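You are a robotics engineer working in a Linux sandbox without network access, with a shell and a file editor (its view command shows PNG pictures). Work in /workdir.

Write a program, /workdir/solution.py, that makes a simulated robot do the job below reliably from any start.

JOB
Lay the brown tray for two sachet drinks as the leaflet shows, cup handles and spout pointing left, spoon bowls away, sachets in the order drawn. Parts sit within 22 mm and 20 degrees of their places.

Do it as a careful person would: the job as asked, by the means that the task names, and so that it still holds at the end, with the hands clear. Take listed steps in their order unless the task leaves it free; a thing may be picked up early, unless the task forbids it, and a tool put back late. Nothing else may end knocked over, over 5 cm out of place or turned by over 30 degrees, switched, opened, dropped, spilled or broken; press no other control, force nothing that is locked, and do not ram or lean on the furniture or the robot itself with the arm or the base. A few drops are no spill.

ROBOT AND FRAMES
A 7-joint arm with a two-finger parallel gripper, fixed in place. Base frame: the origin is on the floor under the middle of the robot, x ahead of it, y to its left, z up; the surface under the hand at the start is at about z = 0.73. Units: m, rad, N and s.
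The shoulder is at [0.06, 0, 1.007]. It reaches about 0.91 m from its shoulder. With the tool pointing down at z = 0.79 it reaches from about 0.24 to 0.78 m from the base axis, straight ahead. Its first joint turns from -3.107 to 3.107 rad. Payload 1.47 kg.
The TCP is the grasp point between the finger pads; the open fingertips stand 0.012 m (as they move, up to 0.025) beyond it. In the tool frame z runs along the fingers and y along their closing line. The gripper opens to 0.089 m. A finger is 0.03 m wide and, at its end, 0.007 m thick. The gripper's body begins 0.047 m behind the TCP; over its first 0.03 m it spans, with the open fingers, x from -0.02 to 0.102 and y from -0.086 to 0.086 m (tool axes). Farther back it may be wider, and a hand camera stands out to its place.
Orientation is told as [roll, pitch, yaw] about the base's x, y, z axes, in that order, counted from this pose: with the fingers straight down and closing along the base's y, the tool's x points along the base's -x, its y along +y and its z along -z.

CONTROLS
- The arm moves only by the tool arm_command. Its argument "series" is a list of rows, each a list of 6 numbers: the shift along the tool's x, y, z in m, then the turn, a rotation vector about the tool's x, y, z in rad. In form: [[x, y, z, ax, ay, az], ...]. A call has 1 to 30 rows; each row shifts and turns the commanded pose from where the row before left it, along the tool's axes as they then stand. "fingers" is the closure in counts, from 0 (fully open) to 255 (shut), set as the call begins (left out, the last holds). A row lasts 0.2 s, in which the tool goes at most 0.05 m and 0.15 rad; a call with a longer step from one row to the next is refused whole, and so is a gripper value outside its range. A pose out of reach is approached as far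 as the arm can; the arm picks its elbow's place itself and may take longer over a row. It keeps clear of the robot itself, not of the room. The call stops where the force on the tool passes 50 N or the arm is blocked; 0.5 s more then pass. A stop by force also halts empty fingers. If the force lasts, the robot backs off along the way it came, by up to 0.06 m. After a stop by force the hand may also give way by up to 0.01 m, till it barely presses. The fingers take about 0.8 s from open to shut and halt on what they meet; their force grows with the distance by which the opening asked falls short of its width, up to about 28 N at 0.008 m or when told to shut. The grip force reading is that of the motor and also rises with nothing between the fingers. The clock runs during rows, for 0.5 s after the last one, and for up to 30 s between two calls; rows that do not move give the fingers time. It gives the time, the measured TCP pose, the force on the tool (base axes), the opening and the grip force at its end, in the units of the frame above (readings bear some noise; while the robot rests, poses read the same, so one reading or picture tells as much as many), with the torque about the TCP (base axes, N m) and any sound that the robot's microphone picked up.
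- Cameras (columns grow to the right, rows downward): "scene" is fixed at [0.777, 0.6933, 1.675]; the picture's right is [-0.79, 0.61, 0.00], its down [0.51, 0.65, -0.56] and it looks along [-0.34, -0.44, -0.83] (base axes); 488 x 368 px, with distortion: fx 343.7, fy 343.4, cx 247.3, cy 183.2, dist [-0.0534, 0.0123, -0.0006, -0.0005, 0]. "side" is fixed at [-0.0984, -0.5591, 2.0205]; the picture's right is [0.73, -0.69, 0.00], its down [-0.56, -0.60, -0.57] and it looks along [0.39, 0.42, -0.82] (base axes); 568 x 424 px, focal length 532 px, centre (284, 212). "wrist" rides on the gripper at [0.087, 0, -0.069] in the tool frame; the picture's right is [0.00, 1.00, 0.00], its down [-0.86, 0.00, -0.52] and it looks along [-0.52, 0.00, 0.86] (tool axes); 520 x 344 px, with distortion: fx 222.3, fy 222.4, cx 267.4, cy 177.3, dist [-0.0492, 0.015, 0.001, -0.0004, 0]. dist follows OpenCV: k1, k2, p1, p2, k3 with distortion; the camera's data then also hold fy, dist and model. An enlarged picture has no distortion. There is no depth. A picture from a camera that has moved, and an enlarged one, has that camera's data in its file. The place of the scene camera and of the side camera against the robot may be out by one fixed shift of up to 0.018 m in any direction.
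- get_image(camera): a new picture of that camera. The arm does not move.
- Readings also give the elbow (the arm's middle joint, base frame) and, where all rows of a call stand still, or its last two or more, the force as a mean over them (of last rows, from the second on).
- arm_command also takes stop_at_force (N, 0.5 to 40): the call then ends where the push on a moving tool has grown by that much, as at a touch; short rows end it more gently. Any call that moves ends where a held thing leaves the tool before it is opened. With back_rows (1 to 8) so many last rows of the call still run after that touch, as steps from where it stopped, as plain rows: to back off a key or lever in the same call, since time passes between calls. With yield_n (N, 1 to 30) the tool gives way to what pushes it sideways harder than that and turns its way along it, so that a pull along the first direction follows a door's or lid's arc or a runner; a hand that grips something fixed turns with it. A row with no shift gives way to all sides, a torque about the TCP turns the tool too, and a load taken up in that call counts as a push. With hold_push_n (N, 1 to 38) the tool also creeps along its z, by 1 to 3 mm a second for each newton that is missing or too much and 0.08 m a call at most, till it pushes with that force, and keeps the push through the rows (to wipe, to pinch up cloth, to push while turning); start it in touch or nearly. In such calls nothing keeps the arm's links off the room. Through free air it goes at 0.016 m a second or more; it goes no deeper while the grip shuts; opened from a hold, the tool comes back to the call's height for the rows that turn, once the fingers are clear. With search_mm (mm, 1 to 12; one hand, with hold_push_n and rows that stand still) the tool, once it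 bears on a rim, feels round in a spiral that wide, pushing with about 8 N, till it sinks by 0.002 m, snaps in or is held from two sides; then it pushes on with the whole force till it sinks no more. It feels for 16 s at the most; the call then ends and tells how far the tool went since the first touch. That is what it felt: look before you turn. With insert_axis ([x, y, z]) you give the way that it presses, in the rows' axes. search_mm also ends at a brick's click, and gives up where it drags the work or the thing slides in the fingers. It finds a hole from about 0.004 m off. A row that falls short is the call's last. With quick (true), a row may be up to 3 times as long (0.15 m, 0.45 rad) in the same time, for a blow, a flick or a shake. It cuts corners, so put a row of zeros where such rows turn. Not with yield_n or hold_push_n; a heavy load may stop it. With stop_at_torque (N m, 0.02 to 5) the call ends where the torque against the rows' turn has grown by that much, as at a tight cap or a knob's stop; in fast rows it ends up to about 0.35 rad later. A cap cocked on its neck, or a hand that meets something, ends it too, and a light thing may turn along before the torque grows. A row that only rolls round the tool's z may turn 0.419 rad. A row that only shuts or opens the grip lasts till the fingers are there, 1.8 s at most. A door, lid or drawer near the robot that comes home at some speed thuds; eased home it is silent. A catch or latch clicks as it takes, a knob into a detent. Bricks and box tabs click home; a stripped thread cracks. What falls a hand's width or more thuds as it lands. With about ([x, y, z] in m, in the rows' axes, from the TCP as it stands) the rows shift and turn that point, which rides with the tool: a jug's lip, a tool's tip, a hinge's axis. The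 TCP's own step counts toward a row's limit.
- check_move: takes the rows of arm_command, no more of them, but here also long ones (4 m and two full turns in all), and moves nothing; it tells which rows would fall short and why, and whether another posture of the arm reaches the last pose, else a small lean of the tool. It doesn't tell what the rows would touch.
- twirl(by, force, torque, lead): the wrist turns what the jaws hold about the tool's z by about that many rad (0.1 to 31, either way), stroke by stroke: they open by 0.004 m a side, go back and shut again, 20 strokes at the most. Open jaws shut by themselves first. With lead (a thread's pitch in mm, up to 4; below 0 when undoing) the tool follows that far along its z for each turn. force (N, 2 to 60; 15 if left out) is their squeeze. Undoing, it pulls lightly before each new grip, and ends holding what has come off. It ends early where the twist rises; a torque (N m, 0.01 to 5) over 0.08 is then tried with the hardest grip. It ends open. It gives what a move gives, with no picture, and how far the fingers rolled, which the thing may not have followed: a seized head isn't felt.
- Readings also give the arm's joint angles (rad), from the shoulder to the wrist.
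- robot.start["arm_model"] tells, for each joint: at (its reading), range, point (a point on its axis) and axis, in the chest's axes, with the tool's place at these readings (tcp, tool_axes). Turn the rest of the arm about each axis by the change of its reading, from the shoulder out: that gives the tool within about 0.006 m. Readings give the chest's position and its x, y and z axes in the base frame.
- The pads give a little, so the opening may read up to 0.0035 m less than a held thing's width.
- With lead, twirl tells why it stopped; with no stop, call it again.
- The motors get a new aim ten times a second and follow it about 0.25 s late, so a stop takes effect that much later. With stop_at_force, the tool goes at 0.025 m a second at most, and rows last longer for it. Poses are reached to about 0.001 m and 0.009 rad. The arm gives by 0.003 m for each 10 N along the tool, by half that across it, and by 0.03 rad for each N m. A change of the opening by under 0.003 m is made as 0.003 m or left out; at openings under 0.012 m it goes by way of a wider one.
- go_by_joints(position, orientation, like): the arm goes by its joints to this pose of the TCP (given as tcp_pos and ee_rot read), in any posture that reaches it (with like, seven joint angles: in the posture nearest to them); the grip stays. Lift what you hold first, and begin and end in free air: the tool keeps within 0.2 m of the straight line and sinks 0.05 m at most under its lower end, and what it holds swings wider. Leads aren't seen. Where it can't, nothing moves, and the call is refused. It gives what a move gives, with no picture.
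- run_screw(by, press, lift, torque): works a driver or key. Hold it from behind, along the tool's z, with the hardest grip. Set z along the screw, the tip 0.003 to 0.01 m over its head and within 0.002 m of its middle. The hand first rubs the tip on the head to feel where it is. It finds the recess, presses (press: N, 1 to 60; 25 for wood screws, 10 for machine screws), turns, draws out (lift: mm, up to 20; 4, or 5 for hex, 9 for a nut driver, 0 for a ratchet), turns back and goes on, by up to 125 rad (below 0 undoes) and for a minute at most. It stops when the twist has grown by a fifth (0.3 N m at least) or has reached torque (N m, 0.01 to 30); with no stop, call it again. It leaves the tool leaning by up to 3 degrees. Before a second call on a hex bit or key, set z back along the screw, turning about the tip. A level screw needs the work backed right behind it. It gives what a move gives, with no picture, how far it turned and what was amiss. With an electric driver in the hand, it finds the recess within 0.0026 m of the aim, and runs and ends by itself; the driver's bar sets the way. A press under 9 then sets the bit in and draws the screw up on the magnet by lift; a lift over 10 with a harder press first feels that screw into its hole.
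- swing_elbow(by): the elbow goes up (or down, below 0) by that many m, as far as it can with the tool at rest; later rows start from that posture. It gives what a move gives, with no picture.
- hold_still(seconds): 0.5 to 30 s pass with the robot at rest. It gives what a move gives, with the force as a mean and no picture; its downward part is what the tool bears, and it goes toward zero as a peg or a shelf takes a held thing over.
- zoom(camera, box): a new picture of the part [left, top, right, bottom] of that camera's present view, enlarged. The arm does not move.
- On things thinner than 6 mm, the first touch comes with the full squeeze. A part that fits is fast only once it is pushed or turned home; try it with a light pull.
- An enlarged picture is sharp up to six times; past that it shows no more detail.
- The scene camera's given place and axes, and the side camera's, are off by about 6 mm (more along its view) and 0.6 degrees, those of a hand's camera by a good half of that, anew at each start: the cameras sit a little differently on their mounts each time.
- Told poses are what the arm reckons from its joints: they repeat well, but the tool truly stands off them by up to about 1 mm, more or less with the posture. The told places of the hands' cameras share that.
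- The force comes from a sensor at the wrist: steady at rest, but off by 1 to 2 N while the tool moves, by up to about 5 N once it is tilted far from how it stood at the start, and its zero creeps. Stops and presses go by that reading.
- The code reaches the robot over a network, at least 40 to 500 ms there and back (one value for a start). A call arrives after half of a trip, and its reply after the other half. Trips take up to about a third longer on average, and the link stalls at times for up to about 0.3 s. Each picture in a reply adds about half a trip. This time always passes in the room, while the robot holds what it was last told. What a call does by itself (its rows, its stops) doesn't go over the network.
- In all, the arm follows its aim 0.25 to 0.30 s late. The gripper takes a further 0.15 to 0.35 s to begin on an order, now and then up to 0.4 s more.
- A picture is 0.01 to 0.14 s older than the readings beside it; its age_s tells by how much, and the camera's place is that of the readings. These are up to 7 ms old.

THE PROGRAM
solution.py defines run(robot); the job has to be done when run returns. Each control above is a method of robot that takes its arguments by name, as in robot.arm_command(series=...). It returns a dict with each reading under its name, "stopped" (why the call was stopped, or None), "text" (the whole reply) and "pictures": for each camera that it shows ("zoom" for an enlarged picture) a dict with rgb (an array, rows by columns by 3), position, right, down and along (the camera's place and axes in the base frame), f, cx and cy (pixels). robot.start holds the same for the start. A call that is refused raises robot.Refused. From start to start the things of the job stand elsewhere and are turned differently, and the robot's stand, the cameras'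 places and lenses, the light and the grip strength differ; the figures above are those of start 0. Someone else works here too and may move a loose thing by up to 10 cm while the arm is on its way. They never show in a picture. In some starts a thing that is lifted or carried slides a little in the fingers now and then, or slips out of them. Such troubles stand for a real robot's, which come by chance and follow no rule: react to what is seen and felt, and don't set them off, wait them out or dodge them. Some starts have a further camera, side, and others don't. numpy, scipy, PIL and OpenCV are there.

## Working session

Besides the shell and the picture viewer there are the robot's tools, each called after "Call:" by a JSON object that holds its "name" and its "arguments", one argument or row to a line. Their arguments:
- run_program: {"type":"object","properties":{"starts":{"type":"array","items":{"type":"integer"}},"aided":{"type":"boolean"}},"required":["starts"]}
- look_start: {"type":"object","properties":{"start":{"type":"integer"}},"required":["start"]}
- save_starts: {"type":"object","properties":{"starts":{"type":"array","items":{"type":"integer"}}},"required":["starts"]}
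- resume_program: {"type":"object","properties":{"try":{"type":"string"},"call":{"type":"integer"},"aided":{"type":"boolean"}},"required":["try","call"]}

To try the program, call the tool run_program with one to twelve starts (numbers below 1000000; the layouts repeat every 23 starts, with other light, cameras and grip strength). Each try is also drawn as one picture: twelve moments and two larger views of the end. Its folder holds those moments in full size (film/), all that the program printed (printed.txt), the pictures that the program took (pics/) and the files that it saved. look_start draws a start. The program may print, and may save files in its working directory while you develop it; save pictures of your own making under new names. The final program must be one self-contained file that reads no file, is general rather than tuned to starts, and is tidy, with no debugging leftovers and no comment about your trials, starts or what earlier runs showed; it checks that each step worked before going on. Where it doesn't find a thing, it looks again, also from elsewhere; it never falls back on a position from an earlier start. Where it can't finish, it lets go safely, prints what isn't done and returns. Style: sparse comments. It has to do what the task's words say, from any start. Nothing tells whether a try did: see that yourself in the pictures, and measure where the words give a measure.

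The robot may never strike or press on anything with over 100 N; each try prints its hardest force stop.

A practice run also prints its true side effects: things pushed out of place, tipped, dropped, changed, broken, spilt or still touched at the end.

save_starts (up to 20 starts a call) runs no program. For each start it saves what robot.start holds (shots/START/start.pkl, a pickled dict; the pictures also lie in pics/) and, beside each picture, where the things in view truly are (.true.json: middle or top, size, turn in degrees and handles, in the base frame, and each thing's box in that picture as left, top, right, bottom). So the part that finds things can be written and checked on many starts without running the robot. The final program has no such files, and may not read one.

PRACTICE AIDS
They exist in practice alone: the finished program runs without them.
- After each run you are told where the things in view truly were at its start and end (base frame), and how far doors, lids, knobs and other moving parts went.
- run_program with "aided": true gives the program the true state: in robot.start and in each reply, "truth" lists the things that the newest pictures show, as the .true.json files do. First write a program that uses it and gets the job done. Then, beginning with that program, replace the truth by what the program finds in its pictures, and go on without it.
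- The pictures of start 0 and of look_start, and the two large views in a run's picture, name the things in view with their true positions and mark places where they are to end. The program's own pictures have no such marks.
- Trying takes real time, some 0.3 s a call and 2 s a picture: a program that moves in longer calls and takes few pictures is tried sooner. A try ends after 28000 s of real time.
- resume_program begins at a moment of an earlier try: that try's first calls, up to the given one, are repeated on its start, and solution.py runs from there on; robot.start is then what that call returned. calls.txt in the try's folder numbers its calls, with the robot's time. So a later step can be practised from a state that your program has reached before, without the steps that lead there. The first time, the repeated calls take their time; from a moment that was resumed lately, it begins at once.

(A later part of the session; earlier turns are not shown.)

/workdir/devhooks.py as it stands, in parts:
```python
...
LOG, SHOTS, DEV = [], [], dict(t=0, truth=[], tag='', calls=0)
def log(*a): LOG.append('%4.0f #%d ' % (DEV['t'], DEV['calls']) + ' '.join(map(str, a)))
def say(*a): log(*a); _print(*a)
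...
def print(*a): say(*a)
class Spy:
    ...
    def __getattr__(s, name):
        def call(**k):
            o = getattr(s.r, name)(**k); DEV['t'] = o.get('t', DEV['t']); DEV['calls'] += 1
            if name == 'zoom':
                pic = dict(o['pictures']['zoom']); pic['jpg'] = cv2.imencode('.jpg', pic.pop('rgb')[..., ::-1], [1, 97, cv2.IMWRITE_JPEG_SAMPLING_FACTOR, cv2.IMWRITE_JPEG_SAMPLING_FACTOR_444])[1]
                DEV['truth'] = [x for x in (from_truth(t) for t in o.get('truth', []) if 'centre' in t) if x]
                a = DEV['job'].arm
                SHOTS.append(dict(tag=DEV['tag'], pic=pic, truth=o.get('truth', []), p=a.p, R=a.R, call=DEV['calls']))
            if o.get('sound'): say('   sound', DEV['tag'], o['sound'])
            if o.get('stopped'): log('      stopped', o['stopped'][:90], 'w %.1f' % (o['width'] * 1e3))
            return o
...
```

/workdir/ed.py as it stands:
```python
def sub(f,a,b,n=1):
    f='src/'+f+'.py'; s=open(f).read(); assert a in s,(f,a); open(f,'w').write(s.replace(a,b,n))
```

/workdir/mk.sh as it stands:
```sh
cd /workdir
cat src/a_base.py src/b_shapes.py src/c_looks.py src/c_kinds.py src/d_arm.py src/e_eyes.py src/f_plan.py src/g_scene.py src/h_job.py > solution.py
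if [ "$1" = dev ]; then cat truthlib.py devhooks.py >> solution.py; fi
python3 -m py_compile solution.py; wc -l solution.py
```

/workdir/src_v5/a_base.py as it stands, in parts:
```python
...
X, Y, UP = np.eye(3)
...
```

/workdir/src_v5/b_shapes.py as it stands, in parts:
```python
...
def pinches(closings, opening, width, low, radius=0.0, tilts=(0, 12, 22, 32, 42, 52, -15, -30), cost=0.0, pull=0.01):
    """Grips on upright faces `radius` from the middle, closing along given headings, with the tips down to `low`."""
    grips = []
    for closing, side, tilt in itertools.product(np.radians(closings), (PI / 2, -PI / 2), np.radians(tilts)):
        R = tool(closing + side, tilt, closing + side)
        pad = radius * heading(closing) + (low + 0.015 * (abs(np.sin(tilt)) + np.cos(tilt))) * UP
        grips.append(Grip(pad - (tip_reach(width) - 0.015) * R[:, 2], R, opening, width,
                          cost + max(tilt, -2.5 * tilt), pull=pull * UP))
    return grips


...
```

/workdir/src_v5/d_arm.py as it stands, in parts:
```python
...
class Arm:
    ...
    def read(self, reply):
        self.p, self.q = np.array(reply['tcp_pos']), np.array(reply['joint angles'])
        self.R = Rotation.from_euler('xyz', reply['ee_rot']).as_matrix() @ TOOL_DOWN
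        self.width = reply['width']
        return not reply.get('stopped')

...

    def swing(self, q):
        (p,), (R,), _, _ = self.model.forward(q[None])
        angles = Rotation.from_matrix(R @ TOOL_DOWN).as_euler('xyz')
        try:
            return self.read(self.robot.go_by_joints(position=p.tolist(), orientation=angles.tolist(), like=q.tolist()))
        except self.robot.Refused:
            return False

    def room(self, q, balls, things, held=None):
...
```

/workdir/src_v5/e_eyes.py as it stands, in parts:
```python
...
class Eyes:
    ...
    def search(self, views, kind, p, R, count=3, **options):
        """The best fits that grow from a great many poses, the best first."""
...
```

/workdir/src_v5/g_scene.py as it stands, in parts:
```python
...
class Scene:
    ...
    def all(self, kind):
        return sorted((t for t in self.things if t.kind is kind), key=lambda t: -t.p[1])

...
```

```bash
cd /workdir && python3 - <<'E'
import glob,re
rows=[]
for f in sorted(glob.glob('runs/03[89]_*/log.txt')+glob.glob('runs/02[17]_*/log.txt')+glob.glob('runs/019_*/log.txt')):
    L=open(f).read().split('\n'); cur=None
    for l in L:
        m=re.search(r'LAY (.*)',l)
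        if m: cur=dict(f=f[5:17],name=m.group(1)); rows.append(cur); continue
        if not cur: continue
        m=re.search(r'fit\[\d+\] saucer \S+ at \[(.*?)\]',l)
        if m and 'shut' not in cur: cur['at']=m.group(1)
        m=re.search(r'plan\[\d+\] tilt (\d+).* h (\S+)',l)
        if m: cur['tilt']=m.group(1); cur['h']=m.group(2)
        m=re.search(r'shut (\S+)',l)
        if m: cur['shut']=m.group(1)
        m=re.search(r'set \[(.*?)\] w (\S+)',l)
        if m: cur['set']=m.group(2); cur['dz']=m.group(1).split()[-1]
        if 'slipped' in l: cur['slip']=1
        m=re.search(r'end .*saucer \[(.*?)\]',l)
        if m: cur['end']=m.group(1)
for r in rows:
    if 'saucer' in r['name'] and 'shut' in r: print(r['f'],r['name'][:5],r.get('tilt'),r.get('h'),'shut',r['shut'],'set',r.get('set'),'dz',r.get('dz'),'end',r.get('end'),'SLIP' if 'slip' in r else '')
E
```

```text
019_start200 left  50 0.86 shut 6.8 set 6.1 dz 1.9 end -4.8 -0.1  0.  
019_start200 right 50 0.84 shut 7.2 set 6.5 dz 2.3 end -5.1 -0.8  3.5 
019_start201 left  50 0.84 shut 8.4 set 7.5 dz 2. end -2.4  1.8  0.  
019_start201 right 50 0.84 shut 8.7 set 8.1 dz 1.9 end -1.3 -0.2  0.  
019_start202 left  50 0.84 shut 7.6 set 7.1 dz 1.6 end -4.6  1.6  0.  
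019_start202 right 50 0.84 shut 8.4 set 7.6 dz 1.6 end -4.1  2.1  0.  
019_start203 left  51 0.96 shut 7.6 set 7.2 dz 1.6 end -6.1  0.   0.  
019_start203 right 50 0.84 shut 7.2 set 6.5 dz 0.4 end -7.3  5.2  0.  
019_start204 left  50 0.84 shut 8.0 set 7.2 dz 2.9 end -3.5 -1.8  0.  
019_start204 right 50 0.88 shut 8.4 set 7.6 dz 1.7 end -2.6  0.3  0.  
019_start205 left  51 0.96 shut 7.7 set 6.8 dz 1.1 end -3.3 -1.1  3.1 
019_start205 right 50 0.88 shut 7.7 set 6.8 dz 2. end -1.5  4.6  0.  
019_start206 left  50 0.86 shut 8.4 set 7.7 dz 1.1 end -2.6 -3.5  2.5 
019_start206 right 50 0.84 shut 6.5 set 6.0 dz 0.9 end -6.1  0.7  2.8 
019_start207 left  50 0.86 shut 7.2 set 6.4 dz 1.6 end -5.5 -1.7  0.  
019_start207 right 50 0.84 shut 6.8 set 6.0 dz 1.9 end -5.9  2.5  0.  
019_start208 left  50 0.86 shut 7.7 set 7.1 dz -1.3 end -5.7 -0.3  0.  
019_start208 right 50 0.84 shut 7.7 set 6.8 dz -0.1 end -3.7  1.5  0.  
019_start209 left  50 0.86 shut 7.5 set 7.2 dz 0.9 end -0.2 -3.4  0.  
019_start209 right 50 0.84 shut 6.0 set 5.6 dz -0.8 end -6.3 -2.9  3.5 
019_start210 left  50 0.84 shut 6.8 set 5.9 dz 2.6 end -4.1 -3.5  2.8 
019_start210 right 50 0.84 shut 7.9 set 7.2 dz 0. end -5.2  0.9  0.  
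019_start211 left  50 0.92 shut 8.4 set 7.6 dz 2.1 end -0.6 -0.3  0.  
019_start211 right 50 0.88 shut 7.3 set 6.7 dz 1.6 end -4.4  0.9  0.  
021_start300 left  50 0.86 shut 6.8 set 6.0 dz 0.9 end -7.6 -2.6  0.  
021_start300 right 50 0.84 shut 8.5 set None dz None end None SLIP
021_start300 right 50 0.84 shut 7.5 set 6.8 dz -0.5 end -5.4  2.2  0.  
021_start301 left  50 0.86 shut 7.2 set 6.8 dz -0.7 end -3.5 -4.6  0.  
021_start301 right 50 0.84 shut 6.8 set 6.5 dz 0.1 end -2.8 -1.6  0.  
021_start302 left  50 0.84 shut 7.5 set 6.7 dz -0.7 end -2.1  2.4  0.  
021_start302 right 50 0.84 shut 8.4 set 7.5 dz 2.6 end -1.9  3.3  0.  
021_start303 left  50 0.92 shut 7.0 set 4.8 dz 0.5 end -7.6  2.3  0.  
021_start303 right 50 0.88 shut 8.1 set 7.0 dz 1.9 end -3.5 -0.8  0.  
021_start304 left  50 0.88 shut 7.7 set 6.6 dz 1.2 end -3.7 -2.3  0.  
021_start304 right 50 0.84 shut 8.4 set 7.7 dz 2.4 end -2.4  1.6  0.  
021_start305 left  50 0.84 shut 7.0 set 6.6 dz 1.2 end -3.8  4.3  0.  
021_start305 right 50 0.84 shut 6.2 set 5.9 dz 1.7 end -4.   0.3  0.  
021_start306 left  50 0.84 shut 8.4 set 7.2 dz 2.6 end -4.3 -1.6  0.  
021_start306 right 50 0.84 shut 8.9 set 7.7 dz 1.4 end -2.8 -0.4  0.  
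021_start307 left  50 0.84 shut 7.7 set 7.3 dz 1.6 end -3.4  0.7  0.  
021_start307 right 50 0.84 shut 7.7 set 7.3 dz 1.2 end -2.2  3.8  0.  
021_start308 left  50 0.84 shut 8.1 set 7.2 dz 1.2 end -2.8 -1.5  0.  
021_start308 right 50 0.84 shut 7.5 set 6.7 dz 2.2 end -1.7  1.5  0.  
021_start309 left  50 0.88 shut 7.2 set 6.8 dz 1.2 end -6.4 -2.9  0.  
021_start309 right 50 0.84 shut 8.0 set 7.2 dz 0.8 end -4.1  2.   0.  
021_start310 left  50 0.88 shut 7.3 set 5.6 dz -0.5 end -5.7  1.7  0.  
021_start310 right 50 0.88 shut 8.1 set 7.3 dz 1. end -4.   0.7  0.  
021_start311 left  50 0.88 shut 7.2 set 6.4 dz -1. end -4.9  0.2  0.  
021_start311 right 50 0.84 shut 8.0 set 7.2 dz 0.3 end -1.4  0.   0.  
038_start600 left  50 0.84 shut 6.8 set 5.9 dz 0.9 end -5.8 -4.   0.  
038_start600 right 50 0.84 shut 7.7 set None dz None end None SLIP
038_start600 right 50 0.85 shut 8.4 set 7.7 dz 2.3 end -0.7 -5.6  0.  
038_start601 left  50 0.84 shut 6.4 set 5.6 dz -0.8 end -6.  -0.4  0.  
038_start601 right 50 0.84 shut 8.4 set 7.6 dz 1.4 end -1.9  3.9  0.  
038_start602 left  50 0.88 shut 8.0 set 7.2 dz 1.8 end -3.4 -0.6  0.  
038_start602 right 50 0.88 shut 6.8 set 6.5 dz 0.6 end -6.5 -0.1  0.  
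038_start603 left  50 0.84 shut 7.1 set 6.5 dz 0.8 end -6.2 -1.2  0.  
038_start603 right 50 0.84 shut 8.5 set 7.1 dz 2. end -2.8  4.7  0.  
038_start604 left  50 0.84 shut 7.3 set 6.3 dz 2.9 end -6.   3.5  0.  
038_start604 right 50 0.84 shut 7.6 set 6.9 dz 1.2 end -0.8 -3.1  0.  
038_start605 left  50 0.84 shut 8.4 set 7.7 dz 0.6 end -2.2  0.5  0.  
038_start605 right 50 0.84 shut 8.4 set 7.7 dz 1.6 end -2.2  0.4  0.  
038_start606 left  50 0.84 shut 7.6 set 6.8 dz 2. end -5.9 -1.3  0.  
038_start606 right 50 0.84 shut 7.2 set 6.5 dz 0.8 end -4.8  2.5  0.  
038_start607 left  50 0.84 shut 7.3 set 6.7 dz -0.5 end -3.4 -3.6  0.  
038_start607 right 50 0.84 shut 5.9 set 5.7 dz -0.8 end -4.6  0.9  0.  
038_start608 left  50 0.88 shut 8.4 set 7.5 dz 1.7 end -2.9 -3.4  0.  
038_start608 right 50 0.84 shut 7.2 set 6.7 dz 2.3 end -6.1  0.6  0.  
038_start609 left  50 0.84 shut 7.6 set 6.7 dz 1.7 end -7.   0.3  0.  
038_start609 right 50 0.88 shut 8.1 set 6.7 dz 2.4 end -6.3  2.7  0.  
038_start610 left  50 0.84 shut 6.8 set 6.0 dz 1.2 end -5.2  0.6  0.  
038_start610 right 50 0.84 shut 7.6 set 6.8 dz 2.2 end -2.1  1.   0.  
038_start611 left  50 0.84 shut 7.6 set 6.9 dz -0.9 end -5.  -0.9  0.  
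038_start611 right 50 0.84 shut 8.7 set 7.6 dz 1.6 end -2.9  1.4  0.  
039_start612 left  50 0.88 shut 7.6 set 6.8 dz 0.7 end -6.1  0.9  0.  
039_start612 right 50 0.84 shut 6.5 set 6.1 dz -1.1 end -5.6  1.5  0.  
039_start613 left  50 0.84 shut 8.1 set 7.2 dz 1.2 end -4.8 -1.   0.  
039_start613 right 50 0.84 shut 8.5 set 7.2 dz 2.2 end -3.3  2.8  0.  
039_start614 left  50 0.84 shut 8.5 set 7.5 dz 2.3 end -1.4 -0.3  0.  
039_start614 right 50 0.84 shut 8.5 set 7.5 dz 1. end -0.8 -0.1  0.  
039_start615 left  50 0.84 shut 8.4 set 7.7 dz 1.8 end  0.5 -0.8  0.  
039_start615 right 50 0.84 shut 7.3 set None dz None end None SLIP
039_start615 right 50 0.84 shut 8.4 set 5.9 dz 1.3 end -5.  -2.7  0.  
039_start616 left  50 0.84 shut 8.9 set 7.3 dz 1.8 end -5.4 -0.3  0.  
039_start616 right 50 0.84 shut 8.1 set 7.3 dz 2.1 end -4.9  1.6  0.  
039_start617 left  50 0.86 shut 8.4 set 8.0 dz 1.2 end -1.8  1.6  0.  
039_start617 right 50 0.84 shut 8.0 set 7.2 dz 1.6 end -4.1  1.8  0.  
039_start618 left  50 0.84 shut 8.4 set 7.7 dz 2.5 end -1.6 -1.   0.  
039_start618 right 50 0.84 shut 7.7 set 6.7 dz 2.4 end -5.   1.7  0.  
039_start619 left  50 0.92 shut 7.9 set 5.2 dz 1.7 end -8.5 -3.9  0.  
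039_start619 right 50 0.88 shut 6.8 set None dz None end None SLIP
039_start619 right 44 0.85 shut 7.9 set 4.9 dz 1. end  5.3 -5.2  0.  
039_start620 left  50 0.84 shut 7.2 set 6.7 dz 0.2 end -4.  -3.8  0.  
039_start620 right 50 0.84 shut 7.7 set 6.7 dz 2.5 end -3.6 -0.1  0.  
039_start621 left  50 0.92 shut 7.6 set 7.1 dz 3. end -3.1  1.1  0.  
039_start621 right 50 0.84 shut 8.4 set 7.6 dz 2.1 end -1.2  0.4  0.  
039_start622 left  50 0.84 shut 7.7 set 6.7 dz 0.5 end -5.9 -1.6  0.  
039_start622 right 50 0.84 shut 8.9 set 7.9 dz 1.4 end -1.5  1.5  0.  
039_start623 left  50 0.84 shut 8.0 set 7.3 dz 1.7 end  0.1 -0.1  0.  
039_start623 right 50 0.84 shut 6.6 set 5.9 dz 1.1 end -1.6  0.1  0.  
```

```bash
cd /workdir && python3 - <<'E'
from ed import sub
sub('d_arm', '''    def swing(self, q):
        (p,), (R,), _, _''', '''    def swing(self, q, splits=2):
        """Goes by the joints; a swing that is refused is tried in halves."""
        (p,), (R,), _, _''')
sub('d_arm', '''        except self.robot.Refused:
            return False
''', '''        except self.robot.Refused:
            return splits > 0 and all(self.swing(stop, splits - 1) for stop in ((self.q + q) / 2, q))
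''')
sub('b_shapes', "cost + max(tilt, -2.5 * tilt), pull=pull * UP))", "cost + max(tilt, -2.5 * tilt), back=pull * UP, pull=pull * UP))")
s=open('devhooks.py').read()
s=s.replace("            o = getattr(s.r, name)(**k); DEV['t']", "            try: o = getattr(s.r, name)(**k)\n            except s.Refused as e: say('   REFUSED', name, str(e)[:200]); raise\n            DEV['t']")
open('devhooks.py','w').write(s)
E
sh mk.sh dev; cat dry.py | head -50; (ALL=1 OMP_NUM_THREADS=1 timeout 560 python3 dry.py 0 1 2 3 4 5 6 7 8 9 10 11 > o1.txt 2>&1 & ALL=1 OMP_NUM_THREADS=1 timeout 560 python3 dry.py 12 13 14 15 16 17 18 19 20 21 22 > o2.txt 2>&1; wait); tail -n 30 o1.txt o2.txt | cut -c1-220
```

```text
1321 solution.py
exec(open('rv.py').read()); exec(open('src/h_job.py').read())
import re
class Fake:
    def __init__(s,st): s.start=st
def lay_states():
    out={}
    for d in sorted(glob.glob('runs/01[89]*')+glob.glob('runs/02[123]*')):
        s=int(re.search(r'start(\d+)',d)[1])
        if s%23 in out or not os.path.exists(d+'/shots.pkl'): continue
        D=pickle.load(open(d+'/shots.pkl','rb'))
        if D['plans']: out[s%23]=(s,D['start'],D['plans'][0])
    return out
if not os.path.exists('data/lay.pkl'): pickle.dump(lay_states(),open('data/lay.pkl','wb'))
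LAY=pickle.load(open('data/lay.pkl','rb'))
def job_of(k):
    s,st,pl=LAY[k]; job=Job.__new__(Job); job.arm=Arm(Fake(st)); sc=job.scene=Scene.__new__(Scene); sc.arm=job.arm
    sc.things=[Thing(KINDS[n],p.copy(),R.copy(),1.0) for n,p,R in pl['things']]; sc.read_leaflet=lambda:('orange','lemon','berry')
    job.steps=job.list_steps(); return job
if __name__=='__main__':
  for k in (map(int,sys.argv[1:]) if sys.argv[1:] else sorted(LAY)):
    job=job_of(k); out=[]; t0=time.time()
    for step in job.steps[:14 if os.environ.get("ALL") else 7]:
        goal=job.goal(step); part=step.part
        try:
            p=make_plan(job.arm,part,goal,job.scene.things,[])
            if not p: raise Trouble
            job.arm.q=p.posture
            gap2=clearance(posed(hand(p.grip.release),*p.lower),[t for t in job.scene.things if t is not part]).min()
            out.append(f"{step.name[:1]}{part.kind.name[:3]}:c{p.grip.cost:.1f},g{gap2*1e3:.0f},h{(p.carry[0][0,2]-TABLE)*100:.0f}")
        except Trouble as e: out.append(f'**{step.name}**')
        part.p,part.R=goal.p,goal.R
    print(k,'%.0fs'%(time.time()-t0),' '.join(out),flush=True)
==> o1.txt <==
0 6s rspo:c0.0,g6,h26 lspo:c0.0,g14,h25 lsau:c0.0,g14,h11 rsau:c0.0,g14,h11 ssug:c0.2,g17,h10 ppot:c0.2,g40,h13 rrac:c0.0,g4,h8 lcup:c0.0,g23,h11 rcup:c0.0,g23,h11 ssug:c0.2,g8,h14 ppot:c0.6,g9,h17 oora:c0.0,g26,h19 llem
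1 8s rspo:c0.3,g6,h26 lspo:c0.0,g14,h25 lsau:c0.0,g14,h11 rsau:c0.0,g14,h11 ssug:c0.2,g19,h12 ppot:c0.2,g40,h13 rrac:c0.0,g4,h10 lcup:c0.0,g23,h11 rcup:c0.0,g23,h11 ssug:c0.0,g8,h13 ppot:c0.2,g8,h17 oora:c0.0,g26,h19 lle
2 6s rspo:c0.3,g6,h26 lspo:c0.5,g14,h26 lsau:c0.0,g14,h11 rsau:c0.0,g14,h11 ssug:c0.0,g14,h12 ppot:c0.2,g40,h13 rrac:c0.0,g4,h12 lcup:c0.0,g23,h11 rcup:c0.0,g23,h11 ssug:c0.2,g8,h14 ppot:c0.2,g8,h17 oora:c0.0,g26,h19 lle
3 6s rspo:c0.0,g6,h26 lspo:c1.0,g14,h26 lsau:c0.0,g14,h11 rsau:c0.0,g14,h13 ssug:c0.0,g14,h10 ppot:c0.4,g40,h15 rrac:c0.6,g5,h15 lcup:c0.0,g23,h11 rcup:c0.0,g23,h11 ssug:c0.2,g8,h14 ppot:c0.2,g8,h17 oora:c0.0,g26,h19 lle
4 5s rspo:c0.0,g6,h26 lspo:c0.0,g14,h25 lsau:c0.0,g14,h11 rsau:c0.0,g14,h15 ssug:c0.4,g22,h12 ppot:c0.0,g40,h13 rrac:c0.2,g5,h12 lcup:c0.0,g23,h11 rcup:c0.0,g23,h11 ssug:c0.2,g8,h14 ppot:c0.2,g8,h17 oora:c0.2,g26,h19 lle
5 10s rspo:c0.3,g6,h26 lspo:c0.0,g14,h25 lsau:c0.0,g14,h11 rsau:c0.0,g14,h11 ssug:c0.6,g22,h16 ppot:c0.0,g40,h13 rrac:c0.0,g4,h8 lcup:c0.0,g23,h11 rcup:c0.0,g23,h11 ssug:c0.0,g8,h13 ppot:c0.2,g8,h17 oora:c0.2,g26,h19 lle
6 6s rspo:c0.0,g6,h26 lspo:c1.0,g14,h27 lsau:c0.0,g14,h11 rsau:c0.0,g14,h11 ssug:c0.0,g14,h10 ppot:c0.4,g40,h15 rrac:c0.0,g4,h12 lcup:c0.0,g23,h11 rcup:c0.0,g23,h11 ssug:c0.2,g8,h14 ppot:c0.0,g8,h17 oora:c0.0,g26,h19 lle
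7 5s rspo:c0.0,g6,h26 lspo:c0.0,g14,h25 lsau:c0.0,g14,h11 rsau:c0.0,g14,h11 ssug:c0.0,g14,h10 ppot:c0.0,g40,h13 rrac:c0.0,g4,h12 lcup:c0.0,g23,h11 rcup:c0.0,g23,h11 ssug:c0.2,g8,h14 ppot:c0.2,g8,h17 oora:c0.0,g26,h19 lle
8 5s rspo:c0.0,g6,h26 lspo:c0.0,g14,h25 lsau:c0.0,g14,h11 rsau:c0.0,g14,h11 ssug:c0.6,g22,h16 ppot:c0.4,g40,h13 rrac:c0.0,g4,h8 lcup:c0.0,g23,h11 rcup:c0.0,g23,h11 ssug:c0.2,g8,h14 ppot:c0.2,g8,h17 oora:c0.2,g26,h19 llem
9 7s rspo:c0.0,g6,h26 lspo:c0.5,g14,h26 lsau:c0.0,g14,h11 rsau:c0.0,g14,h11 ssug:c0.0,g14,h10 ppot:c0.0,g40,h13 rrac:c0.0,g4,h12 lcup:c0.0,g23,h11 rcup:c0.0,g23,h11 ssug:c0.2,g8,h14 ppot:c0.2,g8,h17 oora:c0.0,g26,h19 lle
10 4s rspo:c0.0,g8,h26 lspo:c0.0,g14,h25 lsau:c0.0,g14,h11 rsau:c0.0,g14,h13 ssug:c0.2,g19,h10 ppot:c0.0,g40,h13 rrac:c0.0,g4,h12 lcup:c0.0,g23,h11 rcup:c0.0,g23,h11 ssug:c0.2,g8,h14 ppot:c0.0,g8,h17 oora:c0.0,g26,h19 ll
11 9s rspo:c0.0,g6,h26 lspo:c0.8,g14,h26 lsau:c0.0,g14,h11 rsau:c0.0,g14,h15 ssug:c0.4,g17,h10 ppot:c0.2,g40,h15 rrac:c0.0,g4,h10 lcup:c0.0,g23,h11 rcup:c0.0,g23,h11 ssug:c0.0,g8,h13 ppot:c0.2,g8,h17 oora:c0.2,g26,h19 ll

==> o2.txt <==
12 9s rspo:c0.0,g6,h26 lspo:c0.0,g14,h25 lsau:c0.0,g14,h11 rsau:c0.0,g14,h11 ssug:c0.2,g17,h10 ppot:c0.4,g40,h17 rrac:c0.0,g4,h8 lcup:c0.0,g23,h11 rcup:c0.0,g23,h11 ssug:c0.2,g8,h14 ppot:c0.2,g8,h17 oora:c0.0,g26,h19 lle
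13 6s rspo:c0.0,g6,h26 lspo:c4.0,g14,h27 lsau:c0.0,g14,h11 rsau:c0.0,g14,h13 ssug:c0.2,g17,h10 ppot:c0.2,g40,h13 rrac:c0.0,g4,h8 lcup:c0.0,g23,h11 rcup:c0.0,g23,h11 ssug:c0.2,g8,h14 ppot:c0.2,g8,h17 oora:c0.0,g26,h19 lle
14 10s rspo:c0.0,g8,h26 lspo:c0.5,g12,h26 lsau:c0.0,g14,h11 rsau:c0.0,g14,h11 ssug:c0.2,g19,h10 ppot:c0.2,g40,h13 rrac:c3.1,g34,h16 lcup:c0.0,g23,h11 rcup:c0.0,g23,h11 ssug:c0.2,g8,h14 ppot:c0.0,g8,h17 oora:c0.0,g26,h19 
15 6s rspo:c0.0,g6,h26 lspo:c0.0,g14,h25 lsau:c0.0,g14,h11 rsau:c0.0,g14,h11 ssug:c0.0,g14,h10 ppot:c0.2,g40,h13 rrac:c3.2,g36,h16 lcup:c0.0,g23,h11 rcup:c0.0,g23,h11 ssug:c0.2,g8,h14 ppot:c0.2,g8,h17 oora:c0.0,g26,h19 l
16 6s rspo:c0.0,g6,h26 lspo:c0.5,g14,h26 lsau:c0.0,g14,h11 rsau:c0.0,g14,h11 ssug:c0.4,g22,h12 ppot:c0.2,g40,h13 rrac:c0.0,g4,h10 lcup:c0.0,g23,h11 rcup:c0.0,g23,h11 ssug:c0.2,g8,h14 ppot:c0.2,g8,h17 oora:c0.0,g26,h19 ll
17 4s rspo:c0.3,g6,h27 lspo:c0.0,g14,h25 lsau:c0.0,g14,h11 rsau:c0.0,g14,h11 ssug:c0.2,g17,h10 ppot:c0.4,g40,h13 rrac:c0.0,g4,h8 lcup:c0.0,g23,h11 rcup:c0.0,g23,h11 ssug:c0.0,g8,h13 ppot:c0.0,g8,h17 oora:c0.0,g26,h19 lle
18 4s rspo:c0.3,g6,h26 lspo:c3.0,g15,h25 lsau:c0.0,g14,h11 rsau:c0.0,g14,h11 ssug:c0.0,g15,h10 ppot:c0.6,g40,h16 rrac:c0.0,g4,h8 lcup:c0.0,g23,h11 rcup:c0.0,g23,h11 ssug:c0.0,g8,h13 ppot:c0.2,g8,h17 oora:c0.0,g26,h19 lle
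19 5s rspo:c0.0,g6,h26 lspo:c0.0,g14,h25 lsau:c0.0,g14,h13 rsau:c0.0,g14,h11 ssug:c1.0,g31,h13 ppot:c0.0,g40,h13 rrac:c0.2,g5,h12 lcup:c0.0,g23,h11 rcup:c0.0,g23,h11 ssug:c0.2,g8,h14 ppot:c0.0,g8,h17 oora:c0.2,g26,h19 ll
20 8s rspo:c0.3,g6,h26 lspo:c1.0,g14,h27 lsau:c0.0,g14,h11 rsau:c0.0,g14,h15 ssug:c0.2,g17,h12 ppot:c0.2,g40,h13 rrac:c0.0,g4,h12 lcup:c0.0,g23,h11 rcup:c0.0,g23,h11 ssug:c0.2,g8,h14 ppot:c0.2,g8,h17 oora:c0.0,g26,h19 ll
21 6s rspo:c0.3,g6,h26 lspo:c0.0,g14,h25 lsau:c0.0,g14,h11 rsau:c0.0,g14,h15 ssug:c0.0,g15,h10 ppot:c0.4,g40,h15 rrac:c0.2,g5,h8 lcup:c0.0,g23,h11 rcup:c0.0,g23,h11 ssug:c0.0,g8,h13 ppot:c0.0,g8,h17 oora:c0.0,g26,h19 lle
22 5s rspo:c0.0,g6,h26 lspo:c0.0,g14,h25 lsau:c0.0,g14,h11 rsau:c0.0,g14,h13 ssug:c0.0,g15,h10 ppot:c0.0,g40,h13 rrac:c0.0,g4,h12 lcup:c0.0,g23,h11 rcup:c0.0,g23,h11 ssug:c0.2,g8,h14 ppot:c0.0,g8,h17 oora:c0.0,g26,h19 ll
```

```bash
cd /workdir && grep -c '\*\*' o1.txt o2.txt
```

```text
o1.txt:0
o2.txt:0
```

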